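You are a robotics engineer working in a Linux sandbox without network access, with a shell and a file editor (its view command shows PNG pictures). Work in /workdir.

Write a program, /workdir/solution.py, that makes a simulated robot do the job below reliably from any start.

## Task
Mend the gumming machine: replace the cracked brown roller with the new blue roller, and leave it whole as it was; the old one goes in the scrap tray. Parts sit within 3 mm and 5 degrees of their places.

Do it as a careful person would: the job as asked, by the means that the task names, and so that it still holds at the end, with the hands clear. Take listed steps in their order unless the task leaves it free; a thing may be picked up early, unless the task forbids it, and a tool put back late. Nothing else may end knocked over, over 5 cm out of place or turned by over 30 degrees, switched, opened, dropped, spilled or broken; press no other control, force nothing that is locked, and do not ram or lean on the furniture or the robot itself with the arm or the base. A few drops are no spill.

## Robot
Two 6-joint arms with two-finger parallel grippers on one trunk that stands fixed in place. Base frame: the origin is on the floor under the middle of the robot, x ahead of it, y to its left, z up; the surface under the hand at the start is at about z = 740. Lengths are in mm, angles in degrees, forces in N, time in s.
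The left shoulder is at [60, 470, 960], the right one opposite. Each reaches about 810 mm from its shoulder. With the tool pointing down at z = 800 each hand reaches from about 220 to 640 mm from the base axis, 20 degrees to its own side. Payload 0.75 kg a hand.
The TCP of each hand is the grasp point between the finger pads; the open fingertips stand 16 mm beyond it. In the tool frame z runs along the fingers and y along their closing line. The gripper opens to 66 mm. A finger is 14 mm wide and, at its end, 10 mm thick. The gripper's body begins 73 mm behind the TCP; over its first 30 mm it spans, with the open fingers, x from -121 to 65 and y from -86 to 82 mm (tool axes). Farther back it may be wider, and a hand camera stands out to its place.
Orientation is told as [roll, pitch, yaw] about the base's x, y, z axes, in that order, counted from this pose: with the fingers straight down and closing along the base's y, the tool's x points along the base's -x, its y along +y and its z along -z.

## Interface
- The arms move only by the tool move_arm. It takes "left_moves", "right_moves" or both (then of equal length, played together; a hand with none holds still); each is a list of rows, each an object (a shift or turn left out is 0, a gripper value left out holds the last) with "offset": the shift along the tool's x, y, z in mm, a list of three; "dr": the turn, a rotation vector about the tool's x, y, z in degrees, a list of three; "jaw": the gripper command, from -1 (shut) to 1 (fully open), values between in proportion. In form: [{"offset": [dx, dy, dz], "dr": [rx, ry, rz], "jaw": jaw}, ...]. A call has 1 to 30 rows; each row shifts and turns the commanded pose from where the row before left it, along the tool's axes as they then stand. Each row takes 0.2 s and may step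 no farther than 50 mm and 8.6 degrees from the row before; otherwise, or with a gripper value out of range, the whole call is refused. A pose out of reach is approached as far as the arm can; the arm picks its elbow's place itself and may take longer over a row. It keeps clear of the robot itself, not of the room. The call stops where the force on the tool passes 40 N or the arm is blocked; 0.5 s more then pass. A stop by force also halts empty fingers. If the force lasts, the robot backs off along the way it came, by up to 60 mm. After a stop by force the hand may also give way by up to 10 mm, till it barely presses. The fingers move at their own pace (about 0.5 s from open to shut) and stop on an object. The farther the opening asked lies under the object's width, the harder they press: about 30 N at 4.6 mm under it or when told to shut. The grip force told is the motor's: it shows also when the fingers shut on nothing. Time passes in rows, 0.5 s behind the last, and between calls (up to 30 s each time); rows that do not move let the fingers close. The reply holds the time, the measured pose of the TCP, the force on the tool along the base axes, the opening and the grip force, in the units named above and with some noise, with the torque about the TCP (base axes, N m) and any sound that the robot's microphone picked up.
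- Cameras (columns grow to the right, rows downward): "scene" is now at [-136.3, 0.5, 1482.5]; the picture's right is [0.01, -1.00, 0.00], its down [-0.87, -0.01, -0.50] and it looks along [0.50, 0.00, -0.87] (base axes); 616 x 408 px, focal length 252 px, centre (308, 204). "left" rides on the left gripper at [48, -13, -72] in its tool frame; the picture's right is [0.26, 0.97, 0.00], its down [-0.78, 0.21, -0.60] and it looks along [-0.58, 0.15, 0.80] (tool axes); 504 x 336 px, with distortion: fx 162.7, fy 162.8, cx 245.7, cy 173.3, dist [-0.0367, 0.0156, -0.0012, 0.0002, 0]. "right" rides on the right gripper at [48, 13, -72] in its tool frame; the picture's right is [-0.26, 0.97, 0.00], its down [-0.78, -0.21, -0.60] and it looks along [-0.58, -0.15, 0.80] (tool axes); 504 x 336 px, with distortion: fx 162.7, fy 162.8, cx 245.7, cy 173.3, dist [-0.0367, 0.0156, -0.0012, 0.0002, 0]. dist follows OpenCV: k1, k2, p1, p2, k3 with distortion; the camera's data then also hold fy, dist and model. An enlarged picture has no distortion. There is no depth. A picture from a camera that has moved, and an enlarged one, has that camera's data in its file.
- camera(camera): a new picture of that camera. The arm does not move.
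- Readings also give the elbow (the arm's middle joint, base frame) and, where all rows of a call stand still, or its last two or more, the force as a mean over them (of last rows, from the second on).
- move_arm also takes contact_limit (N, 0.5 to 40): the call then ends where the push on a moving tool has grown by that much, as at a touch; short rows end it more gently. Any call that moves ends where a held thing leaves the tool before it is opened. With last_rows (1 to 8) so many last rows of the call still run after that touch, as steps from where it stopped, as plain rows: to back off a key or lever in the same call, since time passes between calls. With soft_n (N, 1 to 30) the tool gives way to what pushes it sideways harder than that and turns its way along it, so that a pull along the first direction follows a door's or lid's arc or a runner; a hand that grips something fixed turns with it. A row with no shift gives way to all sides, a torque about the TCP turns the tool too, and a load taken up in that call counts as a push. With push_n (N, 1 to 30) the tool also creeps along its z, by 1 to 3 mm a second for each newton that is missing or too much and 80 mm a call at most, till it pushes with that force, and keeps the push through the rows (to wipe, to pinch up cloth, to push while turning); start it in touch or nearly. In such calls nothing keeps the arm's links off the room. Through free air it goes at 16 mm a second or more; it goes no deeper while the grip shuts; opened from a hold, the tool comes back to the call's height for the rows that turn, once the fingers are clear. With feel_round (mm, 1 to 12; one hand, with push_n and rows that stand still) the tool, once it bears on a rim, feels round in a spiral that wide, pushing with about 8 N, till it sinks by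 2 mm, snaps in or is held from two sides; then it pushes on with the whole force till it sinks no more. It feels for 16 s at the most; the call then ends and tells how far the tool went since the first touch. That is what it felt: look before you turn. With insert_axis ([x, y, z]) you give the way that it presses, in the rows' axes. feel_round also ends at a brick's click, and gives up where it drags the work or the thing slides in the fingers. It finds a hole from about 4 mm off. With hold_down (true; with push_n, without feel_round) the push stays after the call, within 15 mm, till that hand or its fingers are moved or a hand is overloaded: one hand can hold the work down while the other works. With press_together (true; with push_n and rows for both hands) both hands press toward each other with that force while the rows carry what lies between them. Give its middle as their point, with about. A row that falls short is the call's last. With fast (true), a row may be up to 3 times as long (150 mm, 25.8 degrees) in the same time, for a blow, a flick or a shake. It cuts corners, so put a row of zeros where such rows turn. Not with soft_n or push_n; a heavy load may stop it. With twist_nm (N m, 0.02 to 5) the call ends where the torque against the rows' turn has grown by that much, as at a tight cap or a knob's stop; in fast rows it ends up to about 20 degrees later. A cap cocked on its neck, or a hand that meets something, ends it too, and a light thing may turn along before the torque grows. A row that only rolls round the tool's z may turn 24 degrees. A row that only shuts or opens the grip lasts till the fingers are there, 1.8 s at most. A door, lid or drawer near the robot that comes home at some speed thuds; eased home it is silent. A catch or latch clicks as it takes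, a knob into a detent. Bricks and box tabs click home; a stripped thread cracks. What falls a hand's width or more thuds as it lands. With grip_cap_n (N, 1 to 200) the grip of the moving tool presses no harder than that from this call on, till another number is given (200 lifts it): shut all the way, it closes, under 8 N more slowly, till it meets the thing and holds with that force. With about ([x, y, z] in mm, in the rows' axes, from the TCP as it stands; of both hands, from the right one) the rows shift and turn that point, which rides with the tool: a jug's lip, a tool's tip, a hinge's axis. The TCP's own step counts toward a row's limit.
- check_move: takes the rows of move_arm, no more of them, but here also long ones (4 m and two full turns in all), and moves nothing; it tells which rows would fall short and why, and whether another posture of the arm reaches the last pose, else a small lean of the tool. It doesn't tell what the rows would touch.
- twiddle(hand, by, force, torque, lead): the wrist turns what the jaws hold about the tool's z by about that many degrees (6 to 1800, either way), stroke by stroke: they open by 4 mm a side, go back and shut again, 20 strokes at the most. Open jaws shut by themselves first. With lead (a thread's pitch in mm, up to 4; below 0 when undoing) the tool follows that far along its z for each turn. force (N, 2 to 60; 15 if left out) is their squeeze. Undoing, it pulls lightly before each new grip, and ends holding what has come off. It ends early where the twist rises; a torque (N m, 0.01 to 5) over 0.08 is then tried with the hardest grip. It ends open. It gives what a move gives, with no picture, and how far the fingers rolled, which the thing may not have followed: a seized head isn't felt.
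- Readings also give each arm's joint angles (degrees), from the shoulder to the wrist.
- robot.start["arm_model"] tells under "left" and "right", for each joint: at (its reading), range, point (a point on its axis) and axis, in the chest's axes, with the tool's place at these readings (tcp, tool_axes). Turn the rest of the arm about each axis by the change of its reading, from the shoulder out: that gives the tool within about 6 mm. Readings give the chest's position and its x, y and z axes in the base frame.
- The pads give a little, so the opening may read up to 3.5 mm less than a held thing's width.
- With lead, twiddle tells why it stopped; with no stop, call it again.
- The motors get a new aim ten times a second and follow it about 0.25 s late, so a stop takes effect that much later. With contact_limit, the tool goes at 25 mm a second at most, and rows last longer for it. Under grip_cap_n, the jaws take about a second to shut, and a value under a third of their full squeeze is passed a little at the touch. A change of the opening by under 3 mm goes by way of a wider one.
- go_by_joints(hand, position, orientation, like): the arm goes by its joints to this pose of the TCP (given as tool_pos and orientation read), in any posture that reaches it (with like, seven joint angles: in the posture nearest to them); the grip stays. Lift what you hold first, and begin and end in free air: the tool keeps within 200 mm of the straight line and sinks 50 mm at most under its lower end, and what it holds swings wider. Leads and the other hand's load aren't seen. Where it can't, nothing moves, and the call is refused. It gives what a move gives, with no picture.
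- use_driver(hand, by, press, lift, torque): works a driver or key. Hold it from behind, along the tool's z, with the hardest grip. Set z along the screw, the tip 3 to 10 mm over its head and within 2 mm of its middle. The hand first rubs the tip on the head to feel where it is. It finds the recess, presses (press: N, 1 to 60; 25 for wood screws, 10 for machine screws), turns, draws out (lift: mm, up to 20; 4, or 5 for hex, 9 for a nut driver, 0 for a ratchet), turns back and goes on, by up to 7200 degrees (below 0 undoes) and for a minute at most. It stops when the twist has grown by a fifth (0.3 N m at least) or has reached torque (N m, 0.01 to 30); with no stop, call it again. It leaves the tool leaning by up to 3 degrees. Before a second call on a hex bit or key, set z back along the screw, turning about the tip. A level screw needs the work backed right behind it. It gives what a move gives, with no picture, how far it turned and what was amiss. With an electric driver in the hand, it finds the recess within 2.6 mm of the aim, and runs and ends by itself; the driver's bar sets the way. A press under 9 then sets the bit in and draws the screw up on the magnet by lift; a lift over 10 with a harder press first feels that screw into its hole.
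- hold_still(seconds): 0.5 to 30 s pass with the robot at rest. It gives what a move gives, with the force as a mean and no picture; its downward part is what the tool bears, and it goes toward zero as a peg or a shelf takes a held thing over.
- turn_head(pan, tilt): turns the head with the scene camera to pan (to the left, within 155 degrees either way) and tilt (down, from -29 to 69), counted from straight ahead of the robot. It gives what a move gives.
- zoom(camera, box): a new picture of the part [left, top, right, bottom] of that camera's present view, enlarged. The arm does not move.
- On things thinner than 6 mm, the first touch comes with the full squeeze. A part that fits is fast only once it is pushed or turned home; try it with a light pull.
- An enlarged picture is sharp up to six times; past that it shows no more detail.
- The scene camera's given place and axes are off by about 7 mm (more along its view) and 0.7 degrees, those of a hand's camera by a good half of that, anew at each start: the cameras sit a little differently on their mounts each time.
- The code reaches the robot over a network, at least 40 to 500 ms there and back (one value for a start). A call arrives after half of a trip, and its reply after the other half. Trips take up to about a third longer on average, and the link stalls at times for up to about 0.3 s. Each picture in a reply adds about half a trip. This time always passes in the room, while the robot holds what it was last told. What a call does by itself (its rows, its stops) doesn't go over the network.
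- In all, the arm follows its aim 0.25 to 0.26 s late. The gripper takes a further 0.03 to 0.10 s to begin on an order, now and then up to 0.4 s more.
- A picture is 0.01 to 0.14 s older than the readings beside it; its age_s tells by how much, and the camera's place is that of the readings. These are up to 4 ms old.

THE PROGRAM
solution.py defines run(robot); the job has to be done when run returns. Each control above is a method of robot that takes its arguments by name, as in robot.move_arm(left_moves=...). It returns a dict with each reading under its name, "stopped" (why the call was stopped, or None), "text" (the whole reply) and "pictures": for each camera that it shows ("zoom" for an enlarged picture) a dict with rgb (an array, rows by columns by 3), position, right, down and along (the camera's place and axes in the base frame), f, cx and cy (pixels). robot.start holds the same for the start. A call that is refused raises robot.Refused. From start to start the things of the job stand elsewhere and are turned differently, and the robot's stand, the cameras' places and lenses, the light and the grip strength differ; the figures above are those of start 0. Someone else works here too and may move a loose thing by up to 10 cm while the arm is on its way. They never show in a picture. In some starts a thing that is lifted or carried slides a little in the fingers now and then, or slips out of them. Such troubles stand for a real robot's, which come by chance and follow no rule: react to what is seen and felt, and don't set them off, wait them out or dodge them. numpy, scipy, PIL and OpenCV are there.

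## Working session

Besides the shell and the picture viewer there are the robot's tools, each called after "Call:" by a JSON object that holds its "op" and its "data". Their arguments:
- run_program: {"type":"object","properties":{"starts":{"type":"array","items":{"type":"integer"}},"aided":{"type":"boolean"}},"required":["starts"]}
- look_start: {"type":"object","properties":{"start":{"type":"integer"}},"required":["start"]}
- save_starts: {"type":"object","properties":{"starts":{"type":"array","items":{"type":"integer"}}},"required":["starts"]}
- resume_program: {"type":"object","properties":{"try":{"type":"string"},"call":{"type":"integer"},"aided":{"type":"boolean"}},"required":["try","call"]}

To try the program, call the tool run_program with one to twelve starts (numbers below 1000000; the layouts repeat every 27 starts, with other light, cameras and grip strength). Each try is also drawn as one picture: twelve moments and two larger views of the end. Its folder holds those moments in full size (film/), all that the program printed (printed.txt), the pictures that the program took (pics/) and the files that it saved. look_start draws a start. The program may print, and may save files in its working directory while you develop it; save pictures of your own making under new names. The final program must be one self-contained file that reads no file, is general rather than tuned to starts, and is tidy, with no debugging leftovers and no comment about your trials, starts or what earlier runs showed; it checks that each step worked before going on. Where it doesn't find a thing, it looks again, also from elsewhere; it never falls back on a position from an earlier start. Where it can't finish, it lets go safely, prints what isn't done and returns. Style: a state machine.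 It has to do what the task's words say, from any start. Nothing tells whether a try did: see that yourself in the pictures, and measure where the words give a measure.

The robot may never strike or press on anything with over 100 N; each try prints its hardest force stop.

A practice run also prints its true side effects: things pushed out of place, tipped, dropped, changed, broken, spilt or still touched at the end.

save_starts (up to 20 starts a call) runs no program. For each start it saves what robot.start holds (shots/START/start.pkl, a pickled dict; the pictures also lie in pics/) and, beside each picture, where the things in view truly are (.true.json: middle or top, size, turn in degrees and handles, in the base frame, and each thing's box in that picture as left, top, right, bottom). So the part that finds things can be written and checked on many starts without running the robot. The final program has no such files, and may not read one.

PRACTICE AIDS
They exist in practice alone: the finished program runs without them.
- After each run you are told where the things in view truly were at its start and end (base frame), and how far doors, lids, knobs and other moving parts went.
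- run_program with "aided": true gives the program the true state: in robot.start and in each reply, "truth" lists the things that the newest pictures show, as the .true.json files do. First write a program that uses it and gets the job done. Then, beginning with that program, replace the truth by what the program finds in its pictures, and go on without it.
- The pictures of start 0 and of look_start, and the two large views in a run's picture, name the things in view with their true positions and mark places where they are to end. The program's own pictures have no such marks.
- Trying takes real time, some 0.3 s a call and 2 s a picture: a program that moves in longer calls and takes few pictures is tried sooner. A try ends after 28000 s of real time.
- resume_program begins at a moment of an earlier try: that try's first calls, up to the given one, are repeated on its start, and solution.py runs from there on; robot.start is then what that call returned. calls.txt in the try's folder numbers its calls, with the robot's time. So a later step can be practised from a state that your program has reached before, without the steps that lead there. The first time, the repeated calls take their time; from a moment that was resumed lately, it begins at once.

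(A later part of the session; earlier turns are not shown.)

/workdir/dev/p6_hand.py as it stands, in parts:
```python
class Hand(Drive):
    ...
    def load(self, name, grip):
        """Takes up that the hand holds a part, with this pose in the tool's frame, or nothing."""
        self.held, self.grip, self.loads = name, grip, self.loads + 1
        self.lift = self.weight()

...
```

```bash
cd /workdir/dev; cat fs.py; cat devlog.py; cat p5_arm.py
```

```text
import sys,glob,cv2,numpy as np
from util import tile
run,start,cols,scale=int(sys.argv[1]),sys.argv[2],int(sys.argv[3]),float(sys.argv[4])
d=f'/workdir/runs/{run:03d}_start{start}'; ims=[]
for a in sys.argv[5:]:
    if a[0]=='p': fs=glob.glob(f'{d}/pics/{int(a[1:]):03d}_*.png')
    elif '-' in a: fs=[f'{d}/fit{i:03d}.jpg' for i in range(int(a.split('-')[0]),int(a.split('-')[1])+1)]
    else: fs=[f'{d}/fit{int(a):03d}.jpg']
    for f in fs:
        im=cv2.imread(f)
        if im is None: continue
        im=cv2.resize(im[...,::-1],(int(504*scale),int(334*scale)),interpolation=cv2.INTER_AREA if scale<1 else cv2.INTER_CUBIC)
        cv2.putText(im,f.split('/')[-1][:6],(4,im.shape[0]-5),0,.45,(0,255,255),1); ims.append(im)
tile(ims,cols)


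import pickle, time, traceback, os
np.set_printoptions(precision=1, suppress=True, linewidth=220)
_L = open('log.txt', 'w'); _S = dict(n=0, truth={}, draws=0, t=0, log=[], views=[])
def note(*a): print(_S['n'], *a, file=_L, flush=True)
_print = print
class Logged:
    def __init__(s, robot): s.r, s.start, s.Refused = robot, robot.start, robot.Refused
    def __getattr__(s, name):
        def call(**kw):
            r = getattr(s.r, name)(**kw); _S['n'] += 1
            _S['pics'] = _S.get('pics', 0) + (name in ('zoom', 'camera'))
            _S['log'].append((name, kw, {k: v for k, v in r.items() if k not in ('pictures', 'text')}))
            if r.get('truth'): _S['truth'] = r['truth']
            if r.get('stopped'): note('STOP', r['stopped'])
            if r.get('heard'): note('HEARD', r['heard'])
            return r
        return call
def save_fit(fit, tag):
    n = 0; ids = []; sets = fit.edges()
    for v in fit.views:
        im = np.clip(v.rgb * [200, 185, 165], 0, 255).astype(np.uint8).copy()
        for e in sets:
            if e.view is v:
                miss, quality = e.matches(np.full(len(e.pixel), 3.5))
                for i, (p, r) in enumerate(zip(e.pixel, e.span)):
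                    good = quality[i] > .12 and abs(miss[i]) < 1.5
                    c = (0, 255, 0) if good else (0, 120, 255) if e.hidden[i] else (255, 0, 255)
                    a, b = (p - .25 * r) * 16, (p + .25 * r) * 16
                    cv2.line(im, tuple(a.astype(int)), tuple(b.astype(int)), c, 1, cv2.LINE_AA, 4)
                n += len(e.pixel)
        cv2.putText(im, tag, (4, 16), 0, .5, (255, 255, 0), 1)
        cv2.imwrite('fit%03d.jpg' % _S['draws'], im[..., ::-1]); ids.append(_S['draws']); _S['draws'] += 1
    return ids
TRUE = {'blue roller': 'new blue roller', 'brown roller': 'cracked brown roller', 'steel roller': 'steel roller', 'pipe': 'gum pipe', 'left cap': 'keeper cap', 'right cap': 'keeper cap', 'tray': 'scrap tray', 'rest': 'roller rest'}
def vs_truth(name, T, M):
    ts = [t for t in _S['truth'] if t['name'] == TRUE.get(name)]
    if not ts or 'M' not in _S: return ''
    p = apply(inv(M), T[:3, 3]) + _S['M']
    t = min(ts, key=lambda t: np.linalg.norm(t['centre'] - p))
    if name == 'tray': return 'err%s' % np.r_[(p - t['centre'])[:2], wrap(yaw_of(T) - yaw_of(M) - t['yaw'], 180)]
    return 'err%s' % np.r_[p - t['centre'], wrap(yaw_of(T) - yaw_of(M) - 90 - t['yaw'], 180)] + (' tilt %d/%d' % (np.degrees(np.arccos(np.clip(T[2, 2], -1, 1))), t['tilt']) if kind_of(name) in ('cap', 'pipe') and (t['tilt'] or T[2, 2] < 0.99) else '')
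_fit_init = Fit.__init__
def _init(self, *a, **k):
    t = time.process_time(); _fit_init(self, *a, **k)
    ids = save_fit(self, '%d %s %s' % (_S['n'], _S.get('state'), self.fitted[0]))
    n = self.fitted[0]
    note('  fit', ids, n, 'sc %.2f' % self.score, ' '.join('%s%.2f/%d' % (k[:3], v, self.count[k]) for k, v in list(self.support.items()) if self.count[k] > 3 and (k in self.fitted or k == 'brass')), 'x', self.u * self.spread,
         vs_truth(n, self.frames[n], self.frames['machine']) if 'machine' in self.frames else '', '%.1fs' % (time.process_time() - t))
Fit.__init__ = _init
import copy
_look = World.look
def look(self, hand, loose=(), from_afar=False):
    _S.setdefault('looks', []).append(dict(n=_S['n'], pic=_S['pics'], state=_S.get('state'), side=hand.side, loose=tuple(loose), afar=from_afar, poses=dict(self.poses),
        scene_error=self.scene_error, colour=dict(self.colour), hands={s: copy.deepcopy({k: v for k, v in vars(h).items() if k in
        'read opening mount told_mount held grip loads faults sightings'.split()}) for s, h in self.hands.items()}))
    return _look(self, hand, loose, from_afar)
World.look = look
_nudge = Drive.nudge
def nudge(self, goal, share=0.7, gain=0.2):
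    _nudge(self, goal, share, gain); J = _S['job']; M = inv(J.world.poses['machine'])
    T = M @ (self.tool @ self.grip if self.held else self.tool)
    note('   ', 'creep' if gain == 0 else 'nudge', T[:3, 3], 'miss', gap(goal, self.read), 'lift %.1f' % self.lift, 'op', self.opening)
Drive.nudge = nudge
def _wrap(name):
    f = getattr(Job, name)
    def g(self):
        _S['state'] = name; m = self.move
        note(name.upper(), (m.name, m.hand.side) if m and name not in ('survey', 'choose') else ''); t = time.process_time()
        try: r = f(self)
        except Setback as e: note('SETBACK', e); raise
        W = self.world; M = inv(W.poses['machine']) if 'machine' in W.poses else None
        if name == 'choose' and r and self.move:
            m = self.move; d = lambda T: np.r_[(M @ T)[:3, 3], yaw_of(T), np.degrees(np.arcsin((M @ T)[:2, 2]))]
            note(' move', m.name, m.hand.side, 'cost %.1f' % m.cost, 'take', d(W.poses[m.name] @ m.taken @ m.grip), 'put', d(m.place @ m.grip), '%.1fs' % (time.process_time() - t))
        if name == 'survey':
            for n, T in W.poses.items():
                if n != 'machine': note('  pose', n, (M @ T)[:3, 3], '%.1f' % yaw_of(T), vs_truth(n, T, W.poses['machine']))
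            _S.setdefault('maps', []).append((dict(W.poses), W.bench.copy(), W.clutter.astype(np.uint16)))
        if name in _S.get('stop', ()): return None
        return r
    g.__name__ = name; setattr(Job, name, g)
for _n in [n for n in 'prepare calibrate survey search choose reach grasp lift carry recheck lay align insert release recover give_up'.split() if hasattr(Job, n)]: _wrap(_n)
def run(robot):
    for t in robot.start.get('truth', []):
        if t['name'] == 'steel roller': _S['M'] = np.array(t['centre']) - [0, 0, 79]
    J = _S['job'] = Job(Logged(robot))
    try: J.run()
    except Exception: note(traceback.format_exc()); print(traceback.format_exc()[-600:])
    finally:
        pickle.dump(dict(log=_S['log'], looks=_S.get('looks'), slids=_S.get('slids'), maps=_S.get('maps', [])[:1], faults={s: h.faults for s, h in J.hands.items()}), open('log.pkl', 'wb'))
        print('calls', _S['n'], 'cpu %.0f' % time.process_time())
_slid = World.slid
def slid(self, name, view):
    Fit.__init__ = _fit_init; T = self.poses[name]
    try: r = _slid(self, name, view)
    finally: Fit.__init__ = _init
    note('SLID' if r else '  not slid', name, (inv(T) @ self.poses[name])[:3, 3], vs_truth(name, self.poses[name], self.poses['machine']))
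    _S.setdefault('slids', []).append(dict(_S['looks'][-1], n=_S['n'], pic=_S['pics'] - 1, poses=dict(self.poses, **{name: T}), name=name, camera=view.camera,
        hands={s: copy.deepcopy({k: v for k, v in vars(h).items() if k in 'read opening mount told_mount held grip loads faults sightings'.split()}) for s, h in self.hands.items()}))
    return r
World.slid = slid


# ---------------------------------------------------------------- arms

UPPER_ARM, FOREARM, HAND = np.array([59.55, 0, 300]), 300.0, 199.7
POINTING_DOWN = np.diag([-1.0, 1, -1])
STICTION = np.array([0.33, 0.68, 0.52, 0.14, 0.2, 0.33])    # half the band in which each joint stays put
SAG = np.array([0, 0.35, 0.15, 0, 0, 0])                    # where the middle of that band lies
JOLT = np.array([0.1, 0.11, 0.13, 0.16, 0.18, 0.16])        # how far off a joint comes to rest when it has moved
STIFFNESS = np.array([67, 195, 225, 50, 75, 10])            # N m per radian
LEVER = np.array([1, 1, 1, 0.8, 1.2, 1.6])                  # what a degree about each of the tool's axes counts, in mm


class Setback(Exception):
    """A step didn't work."""


class Kinematics:
    """How an arm's six joint angles and its tool's pose go together."""

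    def __init__(self, side):
        self.sign = 1 if side == 'right' else -1
        self.shoulder = np.array([60.0, -470 * self.sign, 960])

    def forward(self, q):
        s = self.sign
        upper = turn(Z * s * q[0]) @ turn(Y * q[1])
        fore = upper @ turn(Y * q[2])
        R = fore @ turn(Z * s * q[3]) @ turn(Y * q[4]) @ turn(Z * s * q[5])
        return pose(self.shoulder + upper @ UPPER_ARM + FOREARM * fore[:, 2] + HAND * R[:, 2], R)

    def wrist(self, T):
        """From the shoulder to the wrist."""
        return T[..., :3, 3] - HAND * T[..., :3, 2] - self.shoulder

    def joints(self, T):
        """The joint angles for a pose, or for each of many."""
        (x, y, z), upper = np.moveaxis(self.wrist(T), -1, 0), np.linalg.norm(UPPER_ARM)
        bend = np.arccos(np.clip((x * x + y * y + z * z - upper ** 2 - FOREARM ** 2) / (2 * upper * FOREARM), -1, 1))
        lift = np.arctan2(np.hypot(x, y), z) - np.arctan2(FOREARM * np.sin(bend), upper + FOREARM * np.cos(bend))
        waist, crank = np.arctan2(y, x), np.arctan2(UPPER_ARM[0], UPPER_ARM[2])
        cw, sw, cf, sf = np.cos(waist), np.sin(waist), np.cos(lift + bend), np.sin(lift + bend)
        fore = np.array([[cw * cf, sw * cf, -sf], [-sw, cw, 0 * cw], [cw * sf, sw * sf, cf]])
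        M = np.einsum('ij...,...jk->ik...', fore, T[..., :3, :3])
        roll, spin = np.arctan2(M[1, 2], M[0, 2]), np.arctan2(M[2, 1], -M[2, 0])
        pitch, s = np.arccos(np.clip(M[2, 2], -1, 1)), self.sign
        return np.degrees(np.stack([s * waist, lift - crank, bend + crank, s * roll, pitch, s * spin], -1))

    def within_reach(self, T, reach=600.0):
        w = self.wrist(T)
        return shifted(T, -unit(w) * max(0.0, np.linalg.norm(w) - reach))

    def give(self, q):
        """How many degrees each joint yields to a newton along the vertical."""
        rises = np.array([self.forward(q + d)[2, 3] - self.forward(q)[2, 3] for d in np.eye(6) * 0.1])
        return np.degrees(rises / np.radians(0.1) / 1000 / STIFFNESS)


def rows_for(A, B, shift, angle):
    change = unstep(inv(A) @ B)
    return int(np.ceil(max(np.linalg.norm(change[:3]) / shift, np.linalg.norm(change[3:]) / angle, 0.01)))


def between(A, B, share):
    return pose(A[:3, 3] + share * (B[:3, 3] - A[:3, 3]), A[:3, :3] @ turn(share * rotvec(inv(A) @ B)))


class Drive(Kinematics):
    """Moves one arm to poses as its motors read them, making up for the friction of its joints and for its load."""

    def __init__(self, robot, side):
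        super().__init__(side)
        self.robot, self.side, self.heard = robot, side, []
        self.take(robot.start)
        self.aim, self.heading, self.sag, self.band = self.read, np.zeros(6), SAG.copy(), STICTION.copy()
        self.lift = 0.0

    def take(self, reply):
        side = self.side
        R = Rotation.from_euler('xyz', reply[side + '_orientation'], degrees=True).as_matrix()
        self.read = pose(reply[side + '_tool_pos'], R @ POINTING_DOWN)
        self.opening = reply[side + '_opening']
        if reply.get('heard'):
            self.heard.append(str(reply['heard']))

    def has_heard(self, sound):
        return any(sound in heard for heard in self.heard)

    def send(self, aims, opening=None):
        """Plays aims, one to a row where the step allows it."""
        steps, last = [], self.aim
        for aim in aims:
            count = rows_for(last, aim, 48, 8.3)
            steps += [between(last, aim, (i + 1) / count) for i in range(count)]
            last = aim
        for first in range(0, len(steps), 30):
            rows = []
            for aim in steps[first:first + 30]:
                change = unstep(inv(self.aim) @ aim)
                rows.append({'offset': change[:3].tolist(), 'dr': change[3:].tolist()})
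                if opening is not None:
                    rows[-1]['jaw'] = float(np.clip(opening / 33 - 1, -1, 1))
                self.aim = aim
            reply = self.robot.move_arm(**{self.side + '_moves': rows})
            self.take(reply)
            if reply['stopped']:
                self.aim, self.heading = self.read, np.zeros(6)
                raise Setback(reply['stopped'])

    def offset(self, q):
        """How far beyond these joint angles the motors must aim to get there."""
        return self.heading * self.band - self.sag + (self.lift * self.give(q) if self.lift else 0)

    def aim_for(self, q):
        return self.within_reach(self.forward(q + self.offset(q)), 603.5)

    def learn(self, moved, gain):
        """Takes up what the joints that were driven have fallen short by."""
        q = self.joints(self.read)
        miss = np.clip((q + self.offset(q) - self.joints(self.aim)) * moved, -1, 1)
        self.sag = self.sag + gain * miss
        self.band = np.clip(self.band - 0.12 * miss * self.heading, 0.5 * STICTION, 1.7 * STICTION)

    def run(self, path, pace=35.0, opening=None):
        """Goes through free air along straight lines through the poses, by so many mm a row."""
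        q, last, aims = self.joints(self.read), self.read, []
        for goal in path:
            count = rows_for(last, goal, pace, pace / 5.5)
            for i in range(count):
                ahead = self.joints(self.within_reach(between(last, goal, (i + 1) / count)))
                moves = np.abs(ahead - q) > JOLT
                self.heading, q = np.where(moves, np.sign(ahead - q), self.heading), np.where(moves, ahead, q)
                aims.append(self.aim_for(q))
            last = goal
        self.send(aims, opening)
        self.learn(np.abs(self.heading) == 1, 0.5)

    def miss(self, goal):
        return unstep(inv(self.read) @ goal) * LEVER

    def nudge(self, goal, share=0.7, gain=0.2):
        """One small move toward a pose close by, with those joints alone that are worth moving."""
        q, miss = self.joints(self.read), self.miss(goal)
        slope = np.array([unstep(inv(self.read) @ self.forward(q + d)) for d in np.eye(6) * 0.1]).T
        slope = slope * 10 * LEVER[:, None]
        noise = np.sum(slope ** 2, 0) * JOLT ** 2
        best, change = np.inf, np.zeros(6)
        for moved in itertools.product((0, 1), repeat=6):
            if any(moved):
                tried = np.linalg.lstsq(slope * moved, miss, rcond=None)[0]
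                cost = np.sum((miss - slope @ tried) ** 2) + noise @ moved
                if cost < best:
                    best, change = cost, tried * moved
        self.heading = np.where(change != 0, np.sign(change), 0.5 * np.sign(self.heading))
        self.send([self.aim_for(q + share * change)] * 2)
        self.learn(change != 0, gain)

    def settle(self, goal, within=1.2, tries=4):
        """Closes in on a pose."""
        for _ in range(tries):
            if np.linalg.norm(self.miss(goal)) < within:
                break
            self.nudge(goal)

    def relax(self, opening=None):
        """Lets the motors aim where the arm is, so that it presses on nothing."""
        self.heading = np.zeros(6)
        self.send([self.aim_for(self.joints(self.read))] * 2, opening)
```

```bash
cd /workdir/dev; python - <<'PY'
import pickle, numpy as np
d=pickle.load(open('../runs/028_start147/log.pkl','rb'))
for i in (163,164,165):
    n,kw,r=d['log'][i]
    print(i+1,n,len(kw.get('right_moves',[])), r['right_tool_pos'], r['right_orientation'], r.get('stopped'), r.get('heard'))
PY
grep -n "thud\|SETBACK" ../runs/02[5-8]_start*/log.txt | grep -v "doesn't go in" | cut -c1-170 | head -80
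```

```text
164 move_arm 3 [456.1, -50.7, 922.0] [-2.6, -5.1, 92.2] None None
165 move_arm 10 [296.2, 52.5, 937.5] [-3.2, -6.6, 92.0] stopped in row 10 (right hand): the held thing left the tool; the commanded pose is now the measured one thud, thud
166 move_arm 0 [296.2, 52.5, 937.6] [-3.2, -6.6, 92.0] None None
../runs/025_start113/log.txt:589:471 SETBACK the left cap isn't where it was
../runs/025_start113/log.txt:648:479 SETBACK no way is free to go on with the left cap
../runs/025_start113/log.txt:664:483 SETBACK no way is free to go on with the left cap
../runs/025_start113/log.txt:680:487 SETBACK no way is free to go on with the left cap
../runs/025_start113/log.txt:696:491 SETBACK no way is free to go on with the left cap
../runs/025_start113/log.txt:712:495 SETBACK no way is free to go on with the left cap
../runs/025_start113/log.txt:728:499 SETBACK no way is free to go on with the left cap
../runs/025_start113/log.txt:744:503 SETBACK no way is free to go on with the left cap
../runs/025_start113/log.txt:760:507 SETBACK no way is free to go on with the left cap
../runs/025_start113/log.txt:776:511 SETBACK no way is free to go on with the left cap
../runs/025_start113/log.txt:792:515 SETBACK no way is free to go on with the left cap
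../runs/025_start113/log.txt:808:519 SETBACK no way is free to go on with the left cap
../runs/025_start113/log.txt:824:523 SETBACK no way is free to go on with the left cap
../runs/025_start113/log.txt:840:527 SETBACK no way is free to go on with the left cap
../runs/025_start113/log.txt:856:531 SETBACK no way is free to go on with the left cap
../runs/025_start113/log.txt:872:535 SETBACK no way is free to go on with the left cap
../runs/025_start113/log.txt:888:540 SETBACK no way is free to go on with the left cap
../runs/025_start113/log.txt:904:544 SETBACK no way is free to go on with the left cap
../runs/025_start113/log.txt:920:548 SETBACK no way is free to go on with the left cap
../runs/025_start113/log.txt:936:552 SETBACK no way is free to go on with the left cap
../runs/025_start115/log.txt:167:146 SETBACK the right cap isn't between the fingers
../runs/025_start115/log.txt:272:244 SETBACK the right cap isn't between the fingers
../runs/025_start115/log.txt:275:246 SETBACK stopped in row 2 (right hand): the held thing left the tool; the commanded pose is now the measured one
../runs/025_start115/log.txt:328:290 SETBACK the right cap isn't between the fingers
../runs/025_start115/log.txt:819:659 SETBACK stopped in row 1 (right hand): the force on the tool passed its limit at 40 N (the readings are from after the stop); the com
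../runs/025_start115/log.txt:859:683 SETBACK stopped in row 1 (right hand): the force on the tool passed its limit at 40 N (the readings are from after the stop); the com
../runs/025_start117/log.txt:153:119 SETBACK something is in the way of the pipe
../runs/026_start113/log.txt:210:167 SETBACK stopped in row 11 (left hand): the held thing left the tool; the commanded pose is now the measured one
../runs/026_start113/log.txt:434:329 SETBACK stopped in row 3 (right hand): the held thing left the tool; the commanded pose is now the measured one
../runs/026_start113/log.txt:1539:552 SETBACK not found: right cap
../runs/026_start113/log.txt:1599:556 SETBACK no way is free to go on with the steel roller
../runs/026_start113/log.txt:1616:559 SETBACK no way is free to go on with the steel roller
../runs/026_start113/log.txt:1633:562 SETBACK no way is free to go on with the steel roller
../runs/026_start113/log.txt:1650:565 SETBACK no way is free to go on with the steel roller
../runs/026_start113/log.txt:1667:568 SETBACK no way is free to go on with the steel roller
../runs/026_start113/log.txt:1684:571 SETBACK no way is free to go on with the steel roller
../runs/026_start113/log.txt:1701:574 SETBACK no way is free to go on with the steel roller
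../runs/026_start113/log.txt:1718:577 SETBACK no way is free to go on with the steel roller
../runs/026_start113/log.txt:1735:580 SETBACK no way is free to go on with the steel roller
../runs/026_start113/log.txt:1752:583 SETBACK no way is free to go on with the steel roller
../runs/026_start113/log.txt:1769:586 SETBACK no way is free to go on with the steel roller
../runs/026_start121/log.txt:188:147 SETBACK stopped in row 2 (right hand): the held thing left the tool; the commanded pose is now the measured one
../runs/026_start121/log.txt:384:283 SETBACK stopped in row 9 (left hand): the held thing left the tool; the commanded pose is now the measured one
../runs/026_start123/log.txt:242:183 HEARD thud
../runs/026_start123/log.txt:787:323 SETBACK the steel roller isn't between the fingers
../runs/026_start123/log.txt:903:358 SETBACK the steel roller isn't between the fingers
../runs/026_start123/log.txt:1000:386 SETBACK the steel roller isn't between the fingers
../runs/026_start123/log.txt:1113:420 SETBACK the steel roller isn't between the fingers
../runs/026_start123/log.txt:1249:465 SETBACK the steel roller isn't between the fingers
../runs/026_start123/log.txt:1365:502 SETBACK the steel roller isn't between the fingers
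../runs/026_start123/log.txt:1554:577 SETBACK the steel roller isn't between the fingers
../runs/026_start123/log.txt:1687:629 SETBACK the steel roller isn't between the fingers
../runs/026_start126/log.txt:169:122 SETBACK no way is free to go on with the pipe
../runs/026_start126/log.txt:186:125 SETBACK no way is free to go on with the pipe
../runs/026_start126/log.txt:203:128 SETBACK no way is free to go on with the pipe
../runs/026_start126/log.txt:220:131 SETBACK no way is free to go on with the pipe
../runs/026_start126/log.txt:237:134 SETBACK no way is free to go on with the pipe
../runs/026_start126/log.txt:254:137 SETBACK no way is free to go on with the pipe
../runs/026_start126/log.txt:271:140 SETBACK no way is free to go on with the pipe
../runs/026_start126/log.txt:288:143 SETBACK no way is free to go on with the pipe
../runs/026_start126/log.txt:305:146 SETBACK no way is free to go on with the pipe
../runs/026_start126/log.txt:322:149 SETBACK no way is free to go on with the pipe
../runs/026_start126/log.txt:339:152 SETBACK no way is free to go on with the pipe
../runs/026_start126/log.txt:356:155 SETBACK no way is free to go on with the pipe
../runs/026_start126/log.txt:373:158 SETBACK no way is free to go on with the pipe
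../runs/026_start126/log.txt:390:161 SETBACK no way is free to go on with the pipe
../runs/026_start126/log.txt:407:164 SETBACK no way is free to go on with the pipe
../runs/026_start126/log.txt:424:167 SETBACK no way is free to go on with the pipe
../runs/026_start126/log.txt:441:170 SETBACK no way is free to go on with the pipe
../runs/026_start126/log.txt:458:173 SETBACK no way is free to go on with the pipe
../runs/026_start126/log.txt:475:176 SETBACK no way is free to go on with the pipe
../runs/026_start126/log.txt:492:179 SETBACK no way is free to go on with the pipe
../runs/026_start127/log.txt:365:271 SETBACK stopped in row 9 (left hand): the held thing left the tool; the commanded pose is now the measured one
../runs/026_start135/log.txt:409:315 SETBACK stopped in row 9 (right hand): the held thing left the tool; the commanded pose is now the measured one
../runs/027_start123/log.txt:533:277 SETBACK the brown roller isn't where it was
../runs/028_start147/log.txt:205:165 HEARD thud, thud
../runs/028_start147/log.txt:206:165 SETBACK stopped in row 10 (right hand): the held thing left the tool; the commanded pose is now the measured one
../runs/028_start147/log.txt:407:206 SETBACK the steel roller isn't between the fingers
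../runs/028_start147/log.txt:573:242 SETBACK the steel roller isn't where it was
../runs/028_start147/log.txt:733:295 SETBACK the steel roller isn't between the fingers
```

View /workdir/runs/028_start147/pics/000_scene.png

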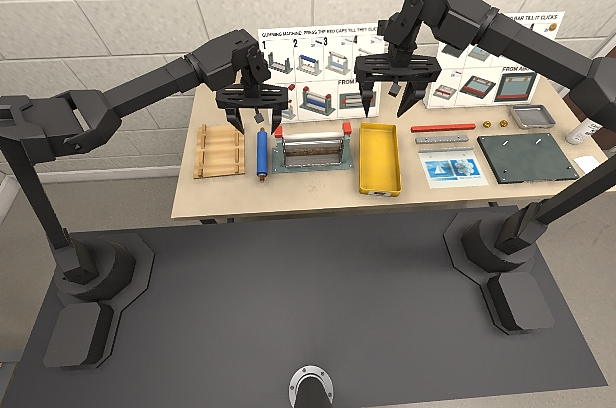

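```bash
cd /workdir/dev; python - <<'PY'
import glob,re
for f in sorted(glob.glob('../runs/*/log.txt')):
    L=open(f).read().split('\n'); cur=None; st=None
    for i,l in enumerate(L):
        m=re.match(r"\d+ (LIFT|CARRY|LAY|ALIGN|INSERT|RECHECK|SURVEY) ?(\('([a-z ]+)')?",l)
        if m:
            st=m[1]
            if m[3]: cur=m[3]
        if 'SETBACK' in l and 'left the tool' in l or 'INJECTED' in l:
            after=next((x for x in L[i:] if re.match(r'\d+ +pose '+str(cur),x) or 'not found' in x),'')
            print(f.split('/')[2],l.split()[0],'INJ' if 'INJECTED' in l else 'slip',st,cur,'|',re.sub(' +',' ',after)[:110])
PY
cat inject.py
```

```text
019_start18 112 slip CARRY pipe | 122 pose pipe [-8.1 -4.1 97. ] -0.2 err[ -9.1 -132.1 -1. 3.1]
019_start9 257 slip LIFT blue roller | 264 pose blue roller [-24.5 252.5 27. ] 70.6 err[-2.5 0.5 -0. -1.1]
020_start28 224 INJ CARRY brown roller | 231 pose brown roller [ 8.7 -52. 96.2] -4.7 err[ 3.7 -2. -2.8 2.2]
020_start28 453 slip LIFT pipe | 461 pose pipe [-167.5 16.2 8.7] 6.4 err[-0.5 0.2 -0.3 0.3]
020_start28 633 INJ CARRY right cap | 641 pose right cap [ 0.2 -171.7 12. ] -16.9 err[ 0.2 -0.7 0. -4. ] tilt 90/90
020_start29 121 INJ CARRY pipe | 128 pose pipe [ -2. -0.7 114.2] 0.3 err[-2. -0.7 1.2 0.2] tilt 6/71
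020_start29 373 INJ CARRY steel roller | 381 pose steel roller [ 58.2 254.6 35.2] -2.8 err[-4.8 -1.4 5.2 -3. ]
020_start29 470 slip LIFT pipe | 478 pose pipe [-138.7 38.8 8.8] -12.0 err[-0.7 -0.2 -0.2 -0.1] tilt 0/177
020_start31 117 INJ CARRY pipe | 124 pose pipe [ -77.6 -128.8 8.7] 8.7 err[-0.6 0.2 -0.3 -0.3]
020_start33 124 INJ CARRY pipe | 132 pose pipe [-159.3 -93.1 8.9] -10.3 err[-0.3 -0.1 -0.1 -0.4]
020_start33 310 INJ CARRY blue roller | 317 pose blue roller [ 48.6 255.2 34.1] 3.2 err[-4.4 -1.8 4.1 -1.9]
020_start36 221 INJ CARRY brown roller | 228 pose brown roller [ 25.6 -133. 33. ] -85.3 err[-0.4 -2. -3. 0.3]
020_start36 401 slip LIFT steel roller | 409 pose steel roller [-95.9 -0.6 14.7] -0.8 err[ 0.1 -0.6 -0.3 -0.1]
020_start36 550 INJ CARRY left cap | 582 SETBACK not found: left cap
020_start39 165 INJ CARRY steel roller | 172 pose steel roller [-83. 0.4 14.9] -0.1 err[ 0. 0.4 -0.1 0.2]
020_start39 507 INJ CARRY left cap | 515 pose left cap [-25.3 153.4 12. ] -6.8 err[-0.3 0.4 0. 0.4]
020_start42 155 INJ CARRY steel roller | 162 pose steel roller [-40.8 -14.8 45.1] -1.7 err[ 262.2 -351.8 770.1 -23.8]
020_start43 40 INJ CARRY left cap | 160 pose left cap [-118.4 -136.2 12. ] -28.9 err[-0.4 -0.2 0. 0.2]
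020_start43 432 INJ CARRY pipe | 440 pose pipe [-94.7 109.5 8.6] -7.0 err[ 0.3 -0.5 -0.4 0.1]
021_start30 170 INJ CARRY steel roller | 177 pose steel roller [-1. -2.7 78.8] 0.2 err[-1. -2.7 0.8 0.3]
021_start30 532 INJ CARRY right cap | 540 pose right cap [-143.4 -105.1 12. ] -29.4 err[-0.4 -0.1 0. 0.6]
021_start32 77 INJ CARRY right cap | 84 pose right cap [ -8.7 -334.3 12. ] -2.0 err[-0.7 -0.3 0. -0.6]
021_start32 331 INJ CARRY steel roller | 339 pose steel roller [ 40.2 304. 27.1] -27.2 err[-0.8 -2. -0.9 0.2]
021_start34 226 INJ CARRY brown roller | 233 pose brown roller [ 126.6 -181.3 45.3] -26.5 err[ 5.6 -0.3 -4.7 -1.3]
021_start35 230 INJ CARRY brown roller | 237 pose brown roller [111.9 45.6 28.3] 66.6 err[-0.1 -0.4 -0.7 -0.1]
021_start35 480 INJ CARRY blue roller | 487 pose blue roller [-37.6 226.5 33.9] -63.2 err[-2.6 -0.5 2.9 0. ]
021_start37 44 INJ CARRY left cap | 51 pose left cap [-68.7 170.8 12. ] 0.1 err[-0.7 -0.2 0. 0.3]
021_start37 520 INJ CARRY right cap | 528 pose right cap [ -10.9 -181.4 12. ] 62.6 err[-0.9 -1.4 0. -0.1]
021_start38 116 INJ CARRY pipe | 124 pose pipe [-111.5 65. 8.7] 13.9 err[-0.5 0. -0.3 0. ]
021_start38 490 INJ CARRY right cap | 498 pose right cap [ 42.3 -360.8 12. ] 7.4 err[-0.7 -1.8 0. -1.5]
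021_start40 43 INJ CARRY left cap | 50 pose left cap [-168.2 390.8 12. ] 162.2 err[-1.2 1.8 0. 0.6] tilt 180/180
021_start41 38 INJ CARRY left cap | 45 pose left cap [-80.3 70.9 12. ] 26.4 err[ -0.3 0.9 0. -10.7] tilt 90/90
022_start28 114 INJ CARRY pipe | 121 pose pipe [ 10.8 -16.8 99.4] 30.4 err[ 36.8 -11.8 -39.6 28.3] tilt 47/0
022_start40 42 INJ CARRY left cap | 73 SETBACK not found: left cap
022_start41 41 INJ CARRY left cap | 48 pose left cap [-85.8 136.3 12. ] 19.5 err[0.2 1.3 0. 0.4]
022_start41 548 INJ CARRY right cap | 556 pose right cap [ -68.9 -127.1 12. ] -7.1 err[ 2.1 -0.1 -3. 82.7] tilt 90/89
022_start43 124 INJ CARRY pipe | 131 pose pipe [-72.3 48.3 8.8] 0.8 err[-0.3 -0.7 -0.2 -0.1]
022_start44 77 INJ CARRY right cap | 838 SETBACK not found: right cap
022_start44 798 INJ CARRY left cap | 838 SETBACK not found: right cap
022_start45 117 INJ CARRY pipe | 124 pose pipe [-135. 131.3 8.6] 0.3 err[-0. 0.3 -0.4 0.3]
022_start46 121 INJ CARRY pipe | 128 pose pipe [-99. 88.5 12.4] -0.3 err[ 1. -0.5 -1.6 -0.5] tilt 3/2
022_start54 40 INJ CARRY left cap | 47 pose left cap [ -77. -103.8 12. ] -0.9 err[-0. 0.2 0. -0.8]
022_start54 499 INJ CARRY left cap | 530 SETBACK not found: left cap
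024_start98 113 slip LIFT pipe | 120 pose pipe [ 34.3 -474.7 32.1] 11.4 err[ 34.3 -474.7 -80.9 11. ] tilt 17/0
025_start115 246 slip SURVEY left cap | 252 pose left cap [ 29.7 357.6 12. ] 0.4 err[-1.3 0.6 0. 0.7]
026_start113 167 slip CARRY steel roller | 174 pose steel roller [86.4 6.8 25.5] -30.4 err[-0.6 -1.2 -0.5 0.1]
026_start113 329 slip LIFT steel roller | 337 pose steel roller [106.7 -3.7 15. ] -20.8 err[-1.3 -1.7 0. -0.2]
026_start121 147 slip LIFT steel roller | 154 pose steel roller [-0.7 -1. 78.9] -0.8 err[-0.7 -2. -0.1 -0.4]
026_start121 283 slip LIFT blue roller | 290 pose blue roller [-40.7 227.5 26.9] -64.5 err[-2.7 -0.5 -0.1 -0. ]
026_start127 271 slip LIFT blue roller | 278 pose blue roller [-87.1 285.6 31.6] 15.5 err[-1.1 -0.4 1.6 -0.3]
026_start135 315 slip LIFT blue roller | 322 pose blue roller [-162.1 135.1 17.6] 1.0 err[ 0.9 -0.9 -0.4 -0. ]
028_start147 165 slip CARRY steel roller | 
028_start154 122 slip CARRY pipe | 130 pose pipe [-173.5 120.7 8.6] -15.9 err[ 0.5 -0.3 -0.4 0.2] tilt 0/176
MOST_MOVES, MOST_SETBACKS = 26, 7
_send = Drive.send
def send(self, aims, opening=None):
    J = _S.get('job')
    if J and 'drops' not in _S:
        rng = np.random.default_rng(int(J.robot.start['pictures']['scene']['rgb'].sum()))
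        _S['drops'] = {int(k): rng.uniform(0.1, 1) for k in (rng.integers(1, 6), rng.integers(7, 13))}
    if J and _S.get('state') == 'carry' and self.held and J.moves in _S['drops'] and len(aims) > 1:
        k = min(int(_S['drops'].pop(J.moves) * len(aims)), len(aims) - 1)
        _send(self, aims[:k]); _send(self, aims[k:k + 2], min(self.opening + 9, 66)); _send(self, [self.aim] * 2, 0)
        note('INJECTED', self.held, (inv(J.world.poses['machine']) @ self.tool)[:3, 3])
        raise Setback('dropped on purpose')
    _send(self, aims, opening)
Drive.send = send
```

```bash
cd /workdir/dev; sed -n 275,295p p7_world.py; cat p3_models.py
```

```text
                fit = Fit([view], {name: SHAPES[name] for name in names}, names,
                          lambda x: dict({name: guess @ step(x) @ seats[name] for name in names}, scene=eye),
                          [12, 8, 12, 0.8, 0.8, 4], True, seed)
                if fit.score > 0.55:
                    seen = fit.frames['machine']
                    level = flat(*along_sight(eye, seen[:3, 3], BENCH), yaw_of(seen))
                    self.scene_error = inv(self.lens.told) @ level @ inv(seen) @ eye
                    self.poses.update({name: level @ seats[name] for name in names})
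                    self.intact = view, self.camera('scene')
                    return True
        return False

    def likely(self, name, fit, least):
        """Whether a fit has found a thing itself, with more than the share `least` of its outline.
        It mustn't be another part over again, nor the bright gum pan, nor a roller without its bushes."""
        T, view = fit.frames[name], fit.views[0]
        twin = any(np.linalg.norm((T - other)[:3, 3]) < 12
                   for part, other in self.poses.items() if part in PARTS and part != name)
        if twin or fit.count[name] < 10:
            return False
        if name == 'brown roller' and self.lies_on(T, 'tray'):      # The tray tints its outline, but not its middle.


# ---------------------------------------------------------------- the things of the job (each with its length along y)

BOTH = (1, -1)
POST_TOP = 130.0
NOTCHES = (-75, 0, 75)


def machine():
    """The base, the gum pan and two slotted posts."""
    pan = [box('metal', -47, 47, -94, 94, 6, 8), *(box('metal', side * 45, side * 47, -94, 94, 6, 20) for side in BOTH),
           *(box('metal', -47, 47, end * 92, end * 94, 6, 20) for end in BOTH)]
    for solid in pan:
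        solid.edges = []
    solids = [box('green', -55, 55, -139.5, 139.5, 0, 6, 0.8), *pan]
    post = [(11.75, 6), (32, 6), (32, POST_TOP - 4), (28, POST_TOP), (12.75, POST_TOP), (11.75, POST_TOP - 1)]
    for end in BOTH:
        solids.append(box('green', -8.75, 8.75, end * 97, end * 113, 6, 38))
        for side in BOTH:
            solids.append(prism('green', [(side * x, z) for x, z in post], end * 97, end * 113))
            solids.append(box('green', side * 8.75, side * 11.75, end * 97, end * 113, 6, 104))
    return Shape(solids)


def roller(material, radius):
    solids = [cylinder(material, radius, -89.5, 89.5, 1.5)]
    for end in BOTH:
        solids += [cylinder('chrome', 11.5, end * 89.5, end * 93), cylinder('brass', 8, end * 93, end * 113),
                   cylinder('metal', 5, end * 113, end * 120)]
    return Shape(solids)


def pipe():
    solids = [cylinder('white', 9, -91.5, 91.5)]
    for end in BOTH:
        solids += [box('white', -14, 14, end * 91.5, end * 95.5, -9, 9),
                   box('white', -11, 11, end * 97, end * 113, -9, 9)]
    return Shape(solids)


def cap():
    return Shape([box('red', -19, 19, -12, 12, -4, 12, 2.5), box('red', -11.3, 11.3, -7, 7, -12, -4)], 3)


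def roller_rest():
    solids = [box('wood', -115, 115, -85, 85, 0, 8)]
    for side, end in itertools.product(BOTH, BOTH):
        for block in ((4.5, 70.5, 59, 16), (79.5, 115, 115, 91)):
            solids.append(prism('wood', [(side * x, z) for x, z in zip(block, (8, 8, 21, 21))], end * 54, end * 66))
    return Shape(solids)


def tray():
    """The scrap tray. Only the long outer edges of its walls show well."""
    floor, walls = box('yellow', -61, 61, -141, 141, 0, 4), []
    for side in BOTH:
        walls += [box('yellow', side * 60, side * 63, -133, 133, 0, 33.5),
                  box('yellow', -53, 53, side * 140, side * 143, 0, 33.5)]
    rings = np.array([[(62, 132, z), (63, 137, z), (57, 143, z), (52, 142, z)] for z in (0, 33.5)])
    corners = [loft('yellow', *(rings * (side, end, 1))) for side, end in itertools.product(BOTH, BOTH)]
    for solid in (floor, *corners):
        solid.edges = []
    for wall in walls:
        wall.edges = [edge for edge in wall.edges
                      if np.linalg.norm(edge[0] - edge[1]) > 50 and np.any(np.abs(edge[0][:2]) > (62, 142))]
    return Shape([floor, *corners, *walls])


SHAPES = {'machine': machine(), 'tray': tray(), 'rest': roller_rest(), 'brown roller': roller('brown', 18),
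          'blue roller': roller('blue', 18), 'steel roller': roller('metal', 15), 'pipe': pipe(),
          'left cap': cap(), 'right cap': cap()}

# A part's kind, its place in the machine, its width between the pads, its middle's height over its foot, its weight.
Part = namedtuple('Part', 'kind seat width foot weight')
PARTS = {'brown roller': Part('roller', pose((0, 0, 46)), 36, 18, 2.5),
         'blue roller': Part('roller', pose((0, 0, 46)), 36, 18, 2.5),
         'steel roller': Part('roller', pose((0, 0, 79)), 30, 15, 4.5),
         'pipe': Part('pipe', pose((0, 0, 113)), 18, 9, 0.5),
         'left cap': Part('cap', pose((0, 105, 134)), 38, 12, 0.1),
         'right cap': Part('cap', pose((0, -105, 134)), 38, 12, 0.1)}


def width_at(name, grip):
    """How wide a part is between the pads of a tool with this pose on it."""
    return 24 if PARTS[name].kind == 'cap' and abs(grip[0, 1]) < 0.7 else PARTS[name].width


def grid(xs, ys, zs):
    return np.array(list(itertools.product(xs, ys, zs)), float)


def marks(name):
    """What tells a thing from afar: materials, each with its weight, points that show it
    and points beside that don't."""
    if name == 'machine':
        return [('red', 0.5, grid([0], (-105, 105), [140]), grid((-50, 50), (-140, -70, 70, 140), [140])),
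                ('green', 0.5, np.vstack([grid([-32], (-105, 105), (30, 70, 110)), grid([-45], (-127, 127), [6])]),
                 np.vstack([grid([-75], (-120, 0, 120), [0]), grid([-40], (-160, 160), [0])]))]
    if name in ('tray', 'rest'):
        material, x, y, z = ('yellow', 65, 145, 20) if name == 'tray' else ('wood', 115, 85, 8)
        xs, ys = np.linspace(15 - x, x - 15, 4), np.linspace(15 - y, y - 15, 4)
        around = np.vstack([grid((-x - 22, x + 22), ys, [z]), grid(xs, (-y - 22, y + 22), [z])])
        return [(material, 1, grid(xs, ys, [z]), around)]
    if PARTS[name].kind == 'cap':
        around = np.vstack([grid((-34, 34), [0], [4]), grid((-14, 14), (-28, 28), [4])])
        return [('red', 1, grid((-8, 8), (-3, 3), [4]), around)]
    ys, beside = np.linspace(-78, 78, 7), PARTS[name].width * 0.6 + 10
    material = SHAPES[name].solids[0].material.replace('metal', 'white')
    around = np.vstack([grid((-beside, beside), ys, [0]), grid((-3, 3), (-132, 132), [0])])
    body = (material, 0.7, grid([0], ys, [0]), around)
    bushes = ('brass', 0.3, grid([0], (-103, 103), [0]), grid((-22, 22), (-103, 103), [0]))
    return [body] if name == 'pipe' else [body, bushes]


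def finger_tip(side):
    """The last 30 mm of a finger as the hand's camera sees it; its pad lies at y = 0."""
    tip = loft('black', [(8, 0, 15.7), (-1.9, 0, 15.7), (-1.9, side * 1.5, 15.7), (8, side * 1.5, 15.7)],
               [(14, side * 3, -14), (-12.5, side * 3, -14), (-12.5, side * 15, -14), (14, side * 15, -14)])
    tip.edges = [(*edge[:5], False) for edge in tip.edges if max(edge[0][2], edge[1][2]) > 0]
    return Shape([tip], 1.0)


def finger(side):
    shank = loft('black', [(14, side * 3, -14), (-12.5, side * 3, -14), (-12.5, side * 15, -14), (14, side * 15, -14)],
                 [(26, side * 12, -73), (-26, side * 12, -73), (-26, side * 45, -73), (26, side * 45, -73)])
    return Shape([finger_tip(side).solids[0], shank])


def gripper_body(sign):
    return Shape([box('black', -28, 28, -86, 86, -102, -73), box('black', -121, -28, -24, 24, -135, -80),
                  box('black', 42, 66, sign * 13 - 11, sign * 13 + 11, -90, -68),
                  box('black', -32, 32, -32, 32, -230, -102)])


FINGERS = {side: finger(side) for side in BOTH}
BODIES = {'left': gripper_body(-1), 'right': gripper_body(1)}
```

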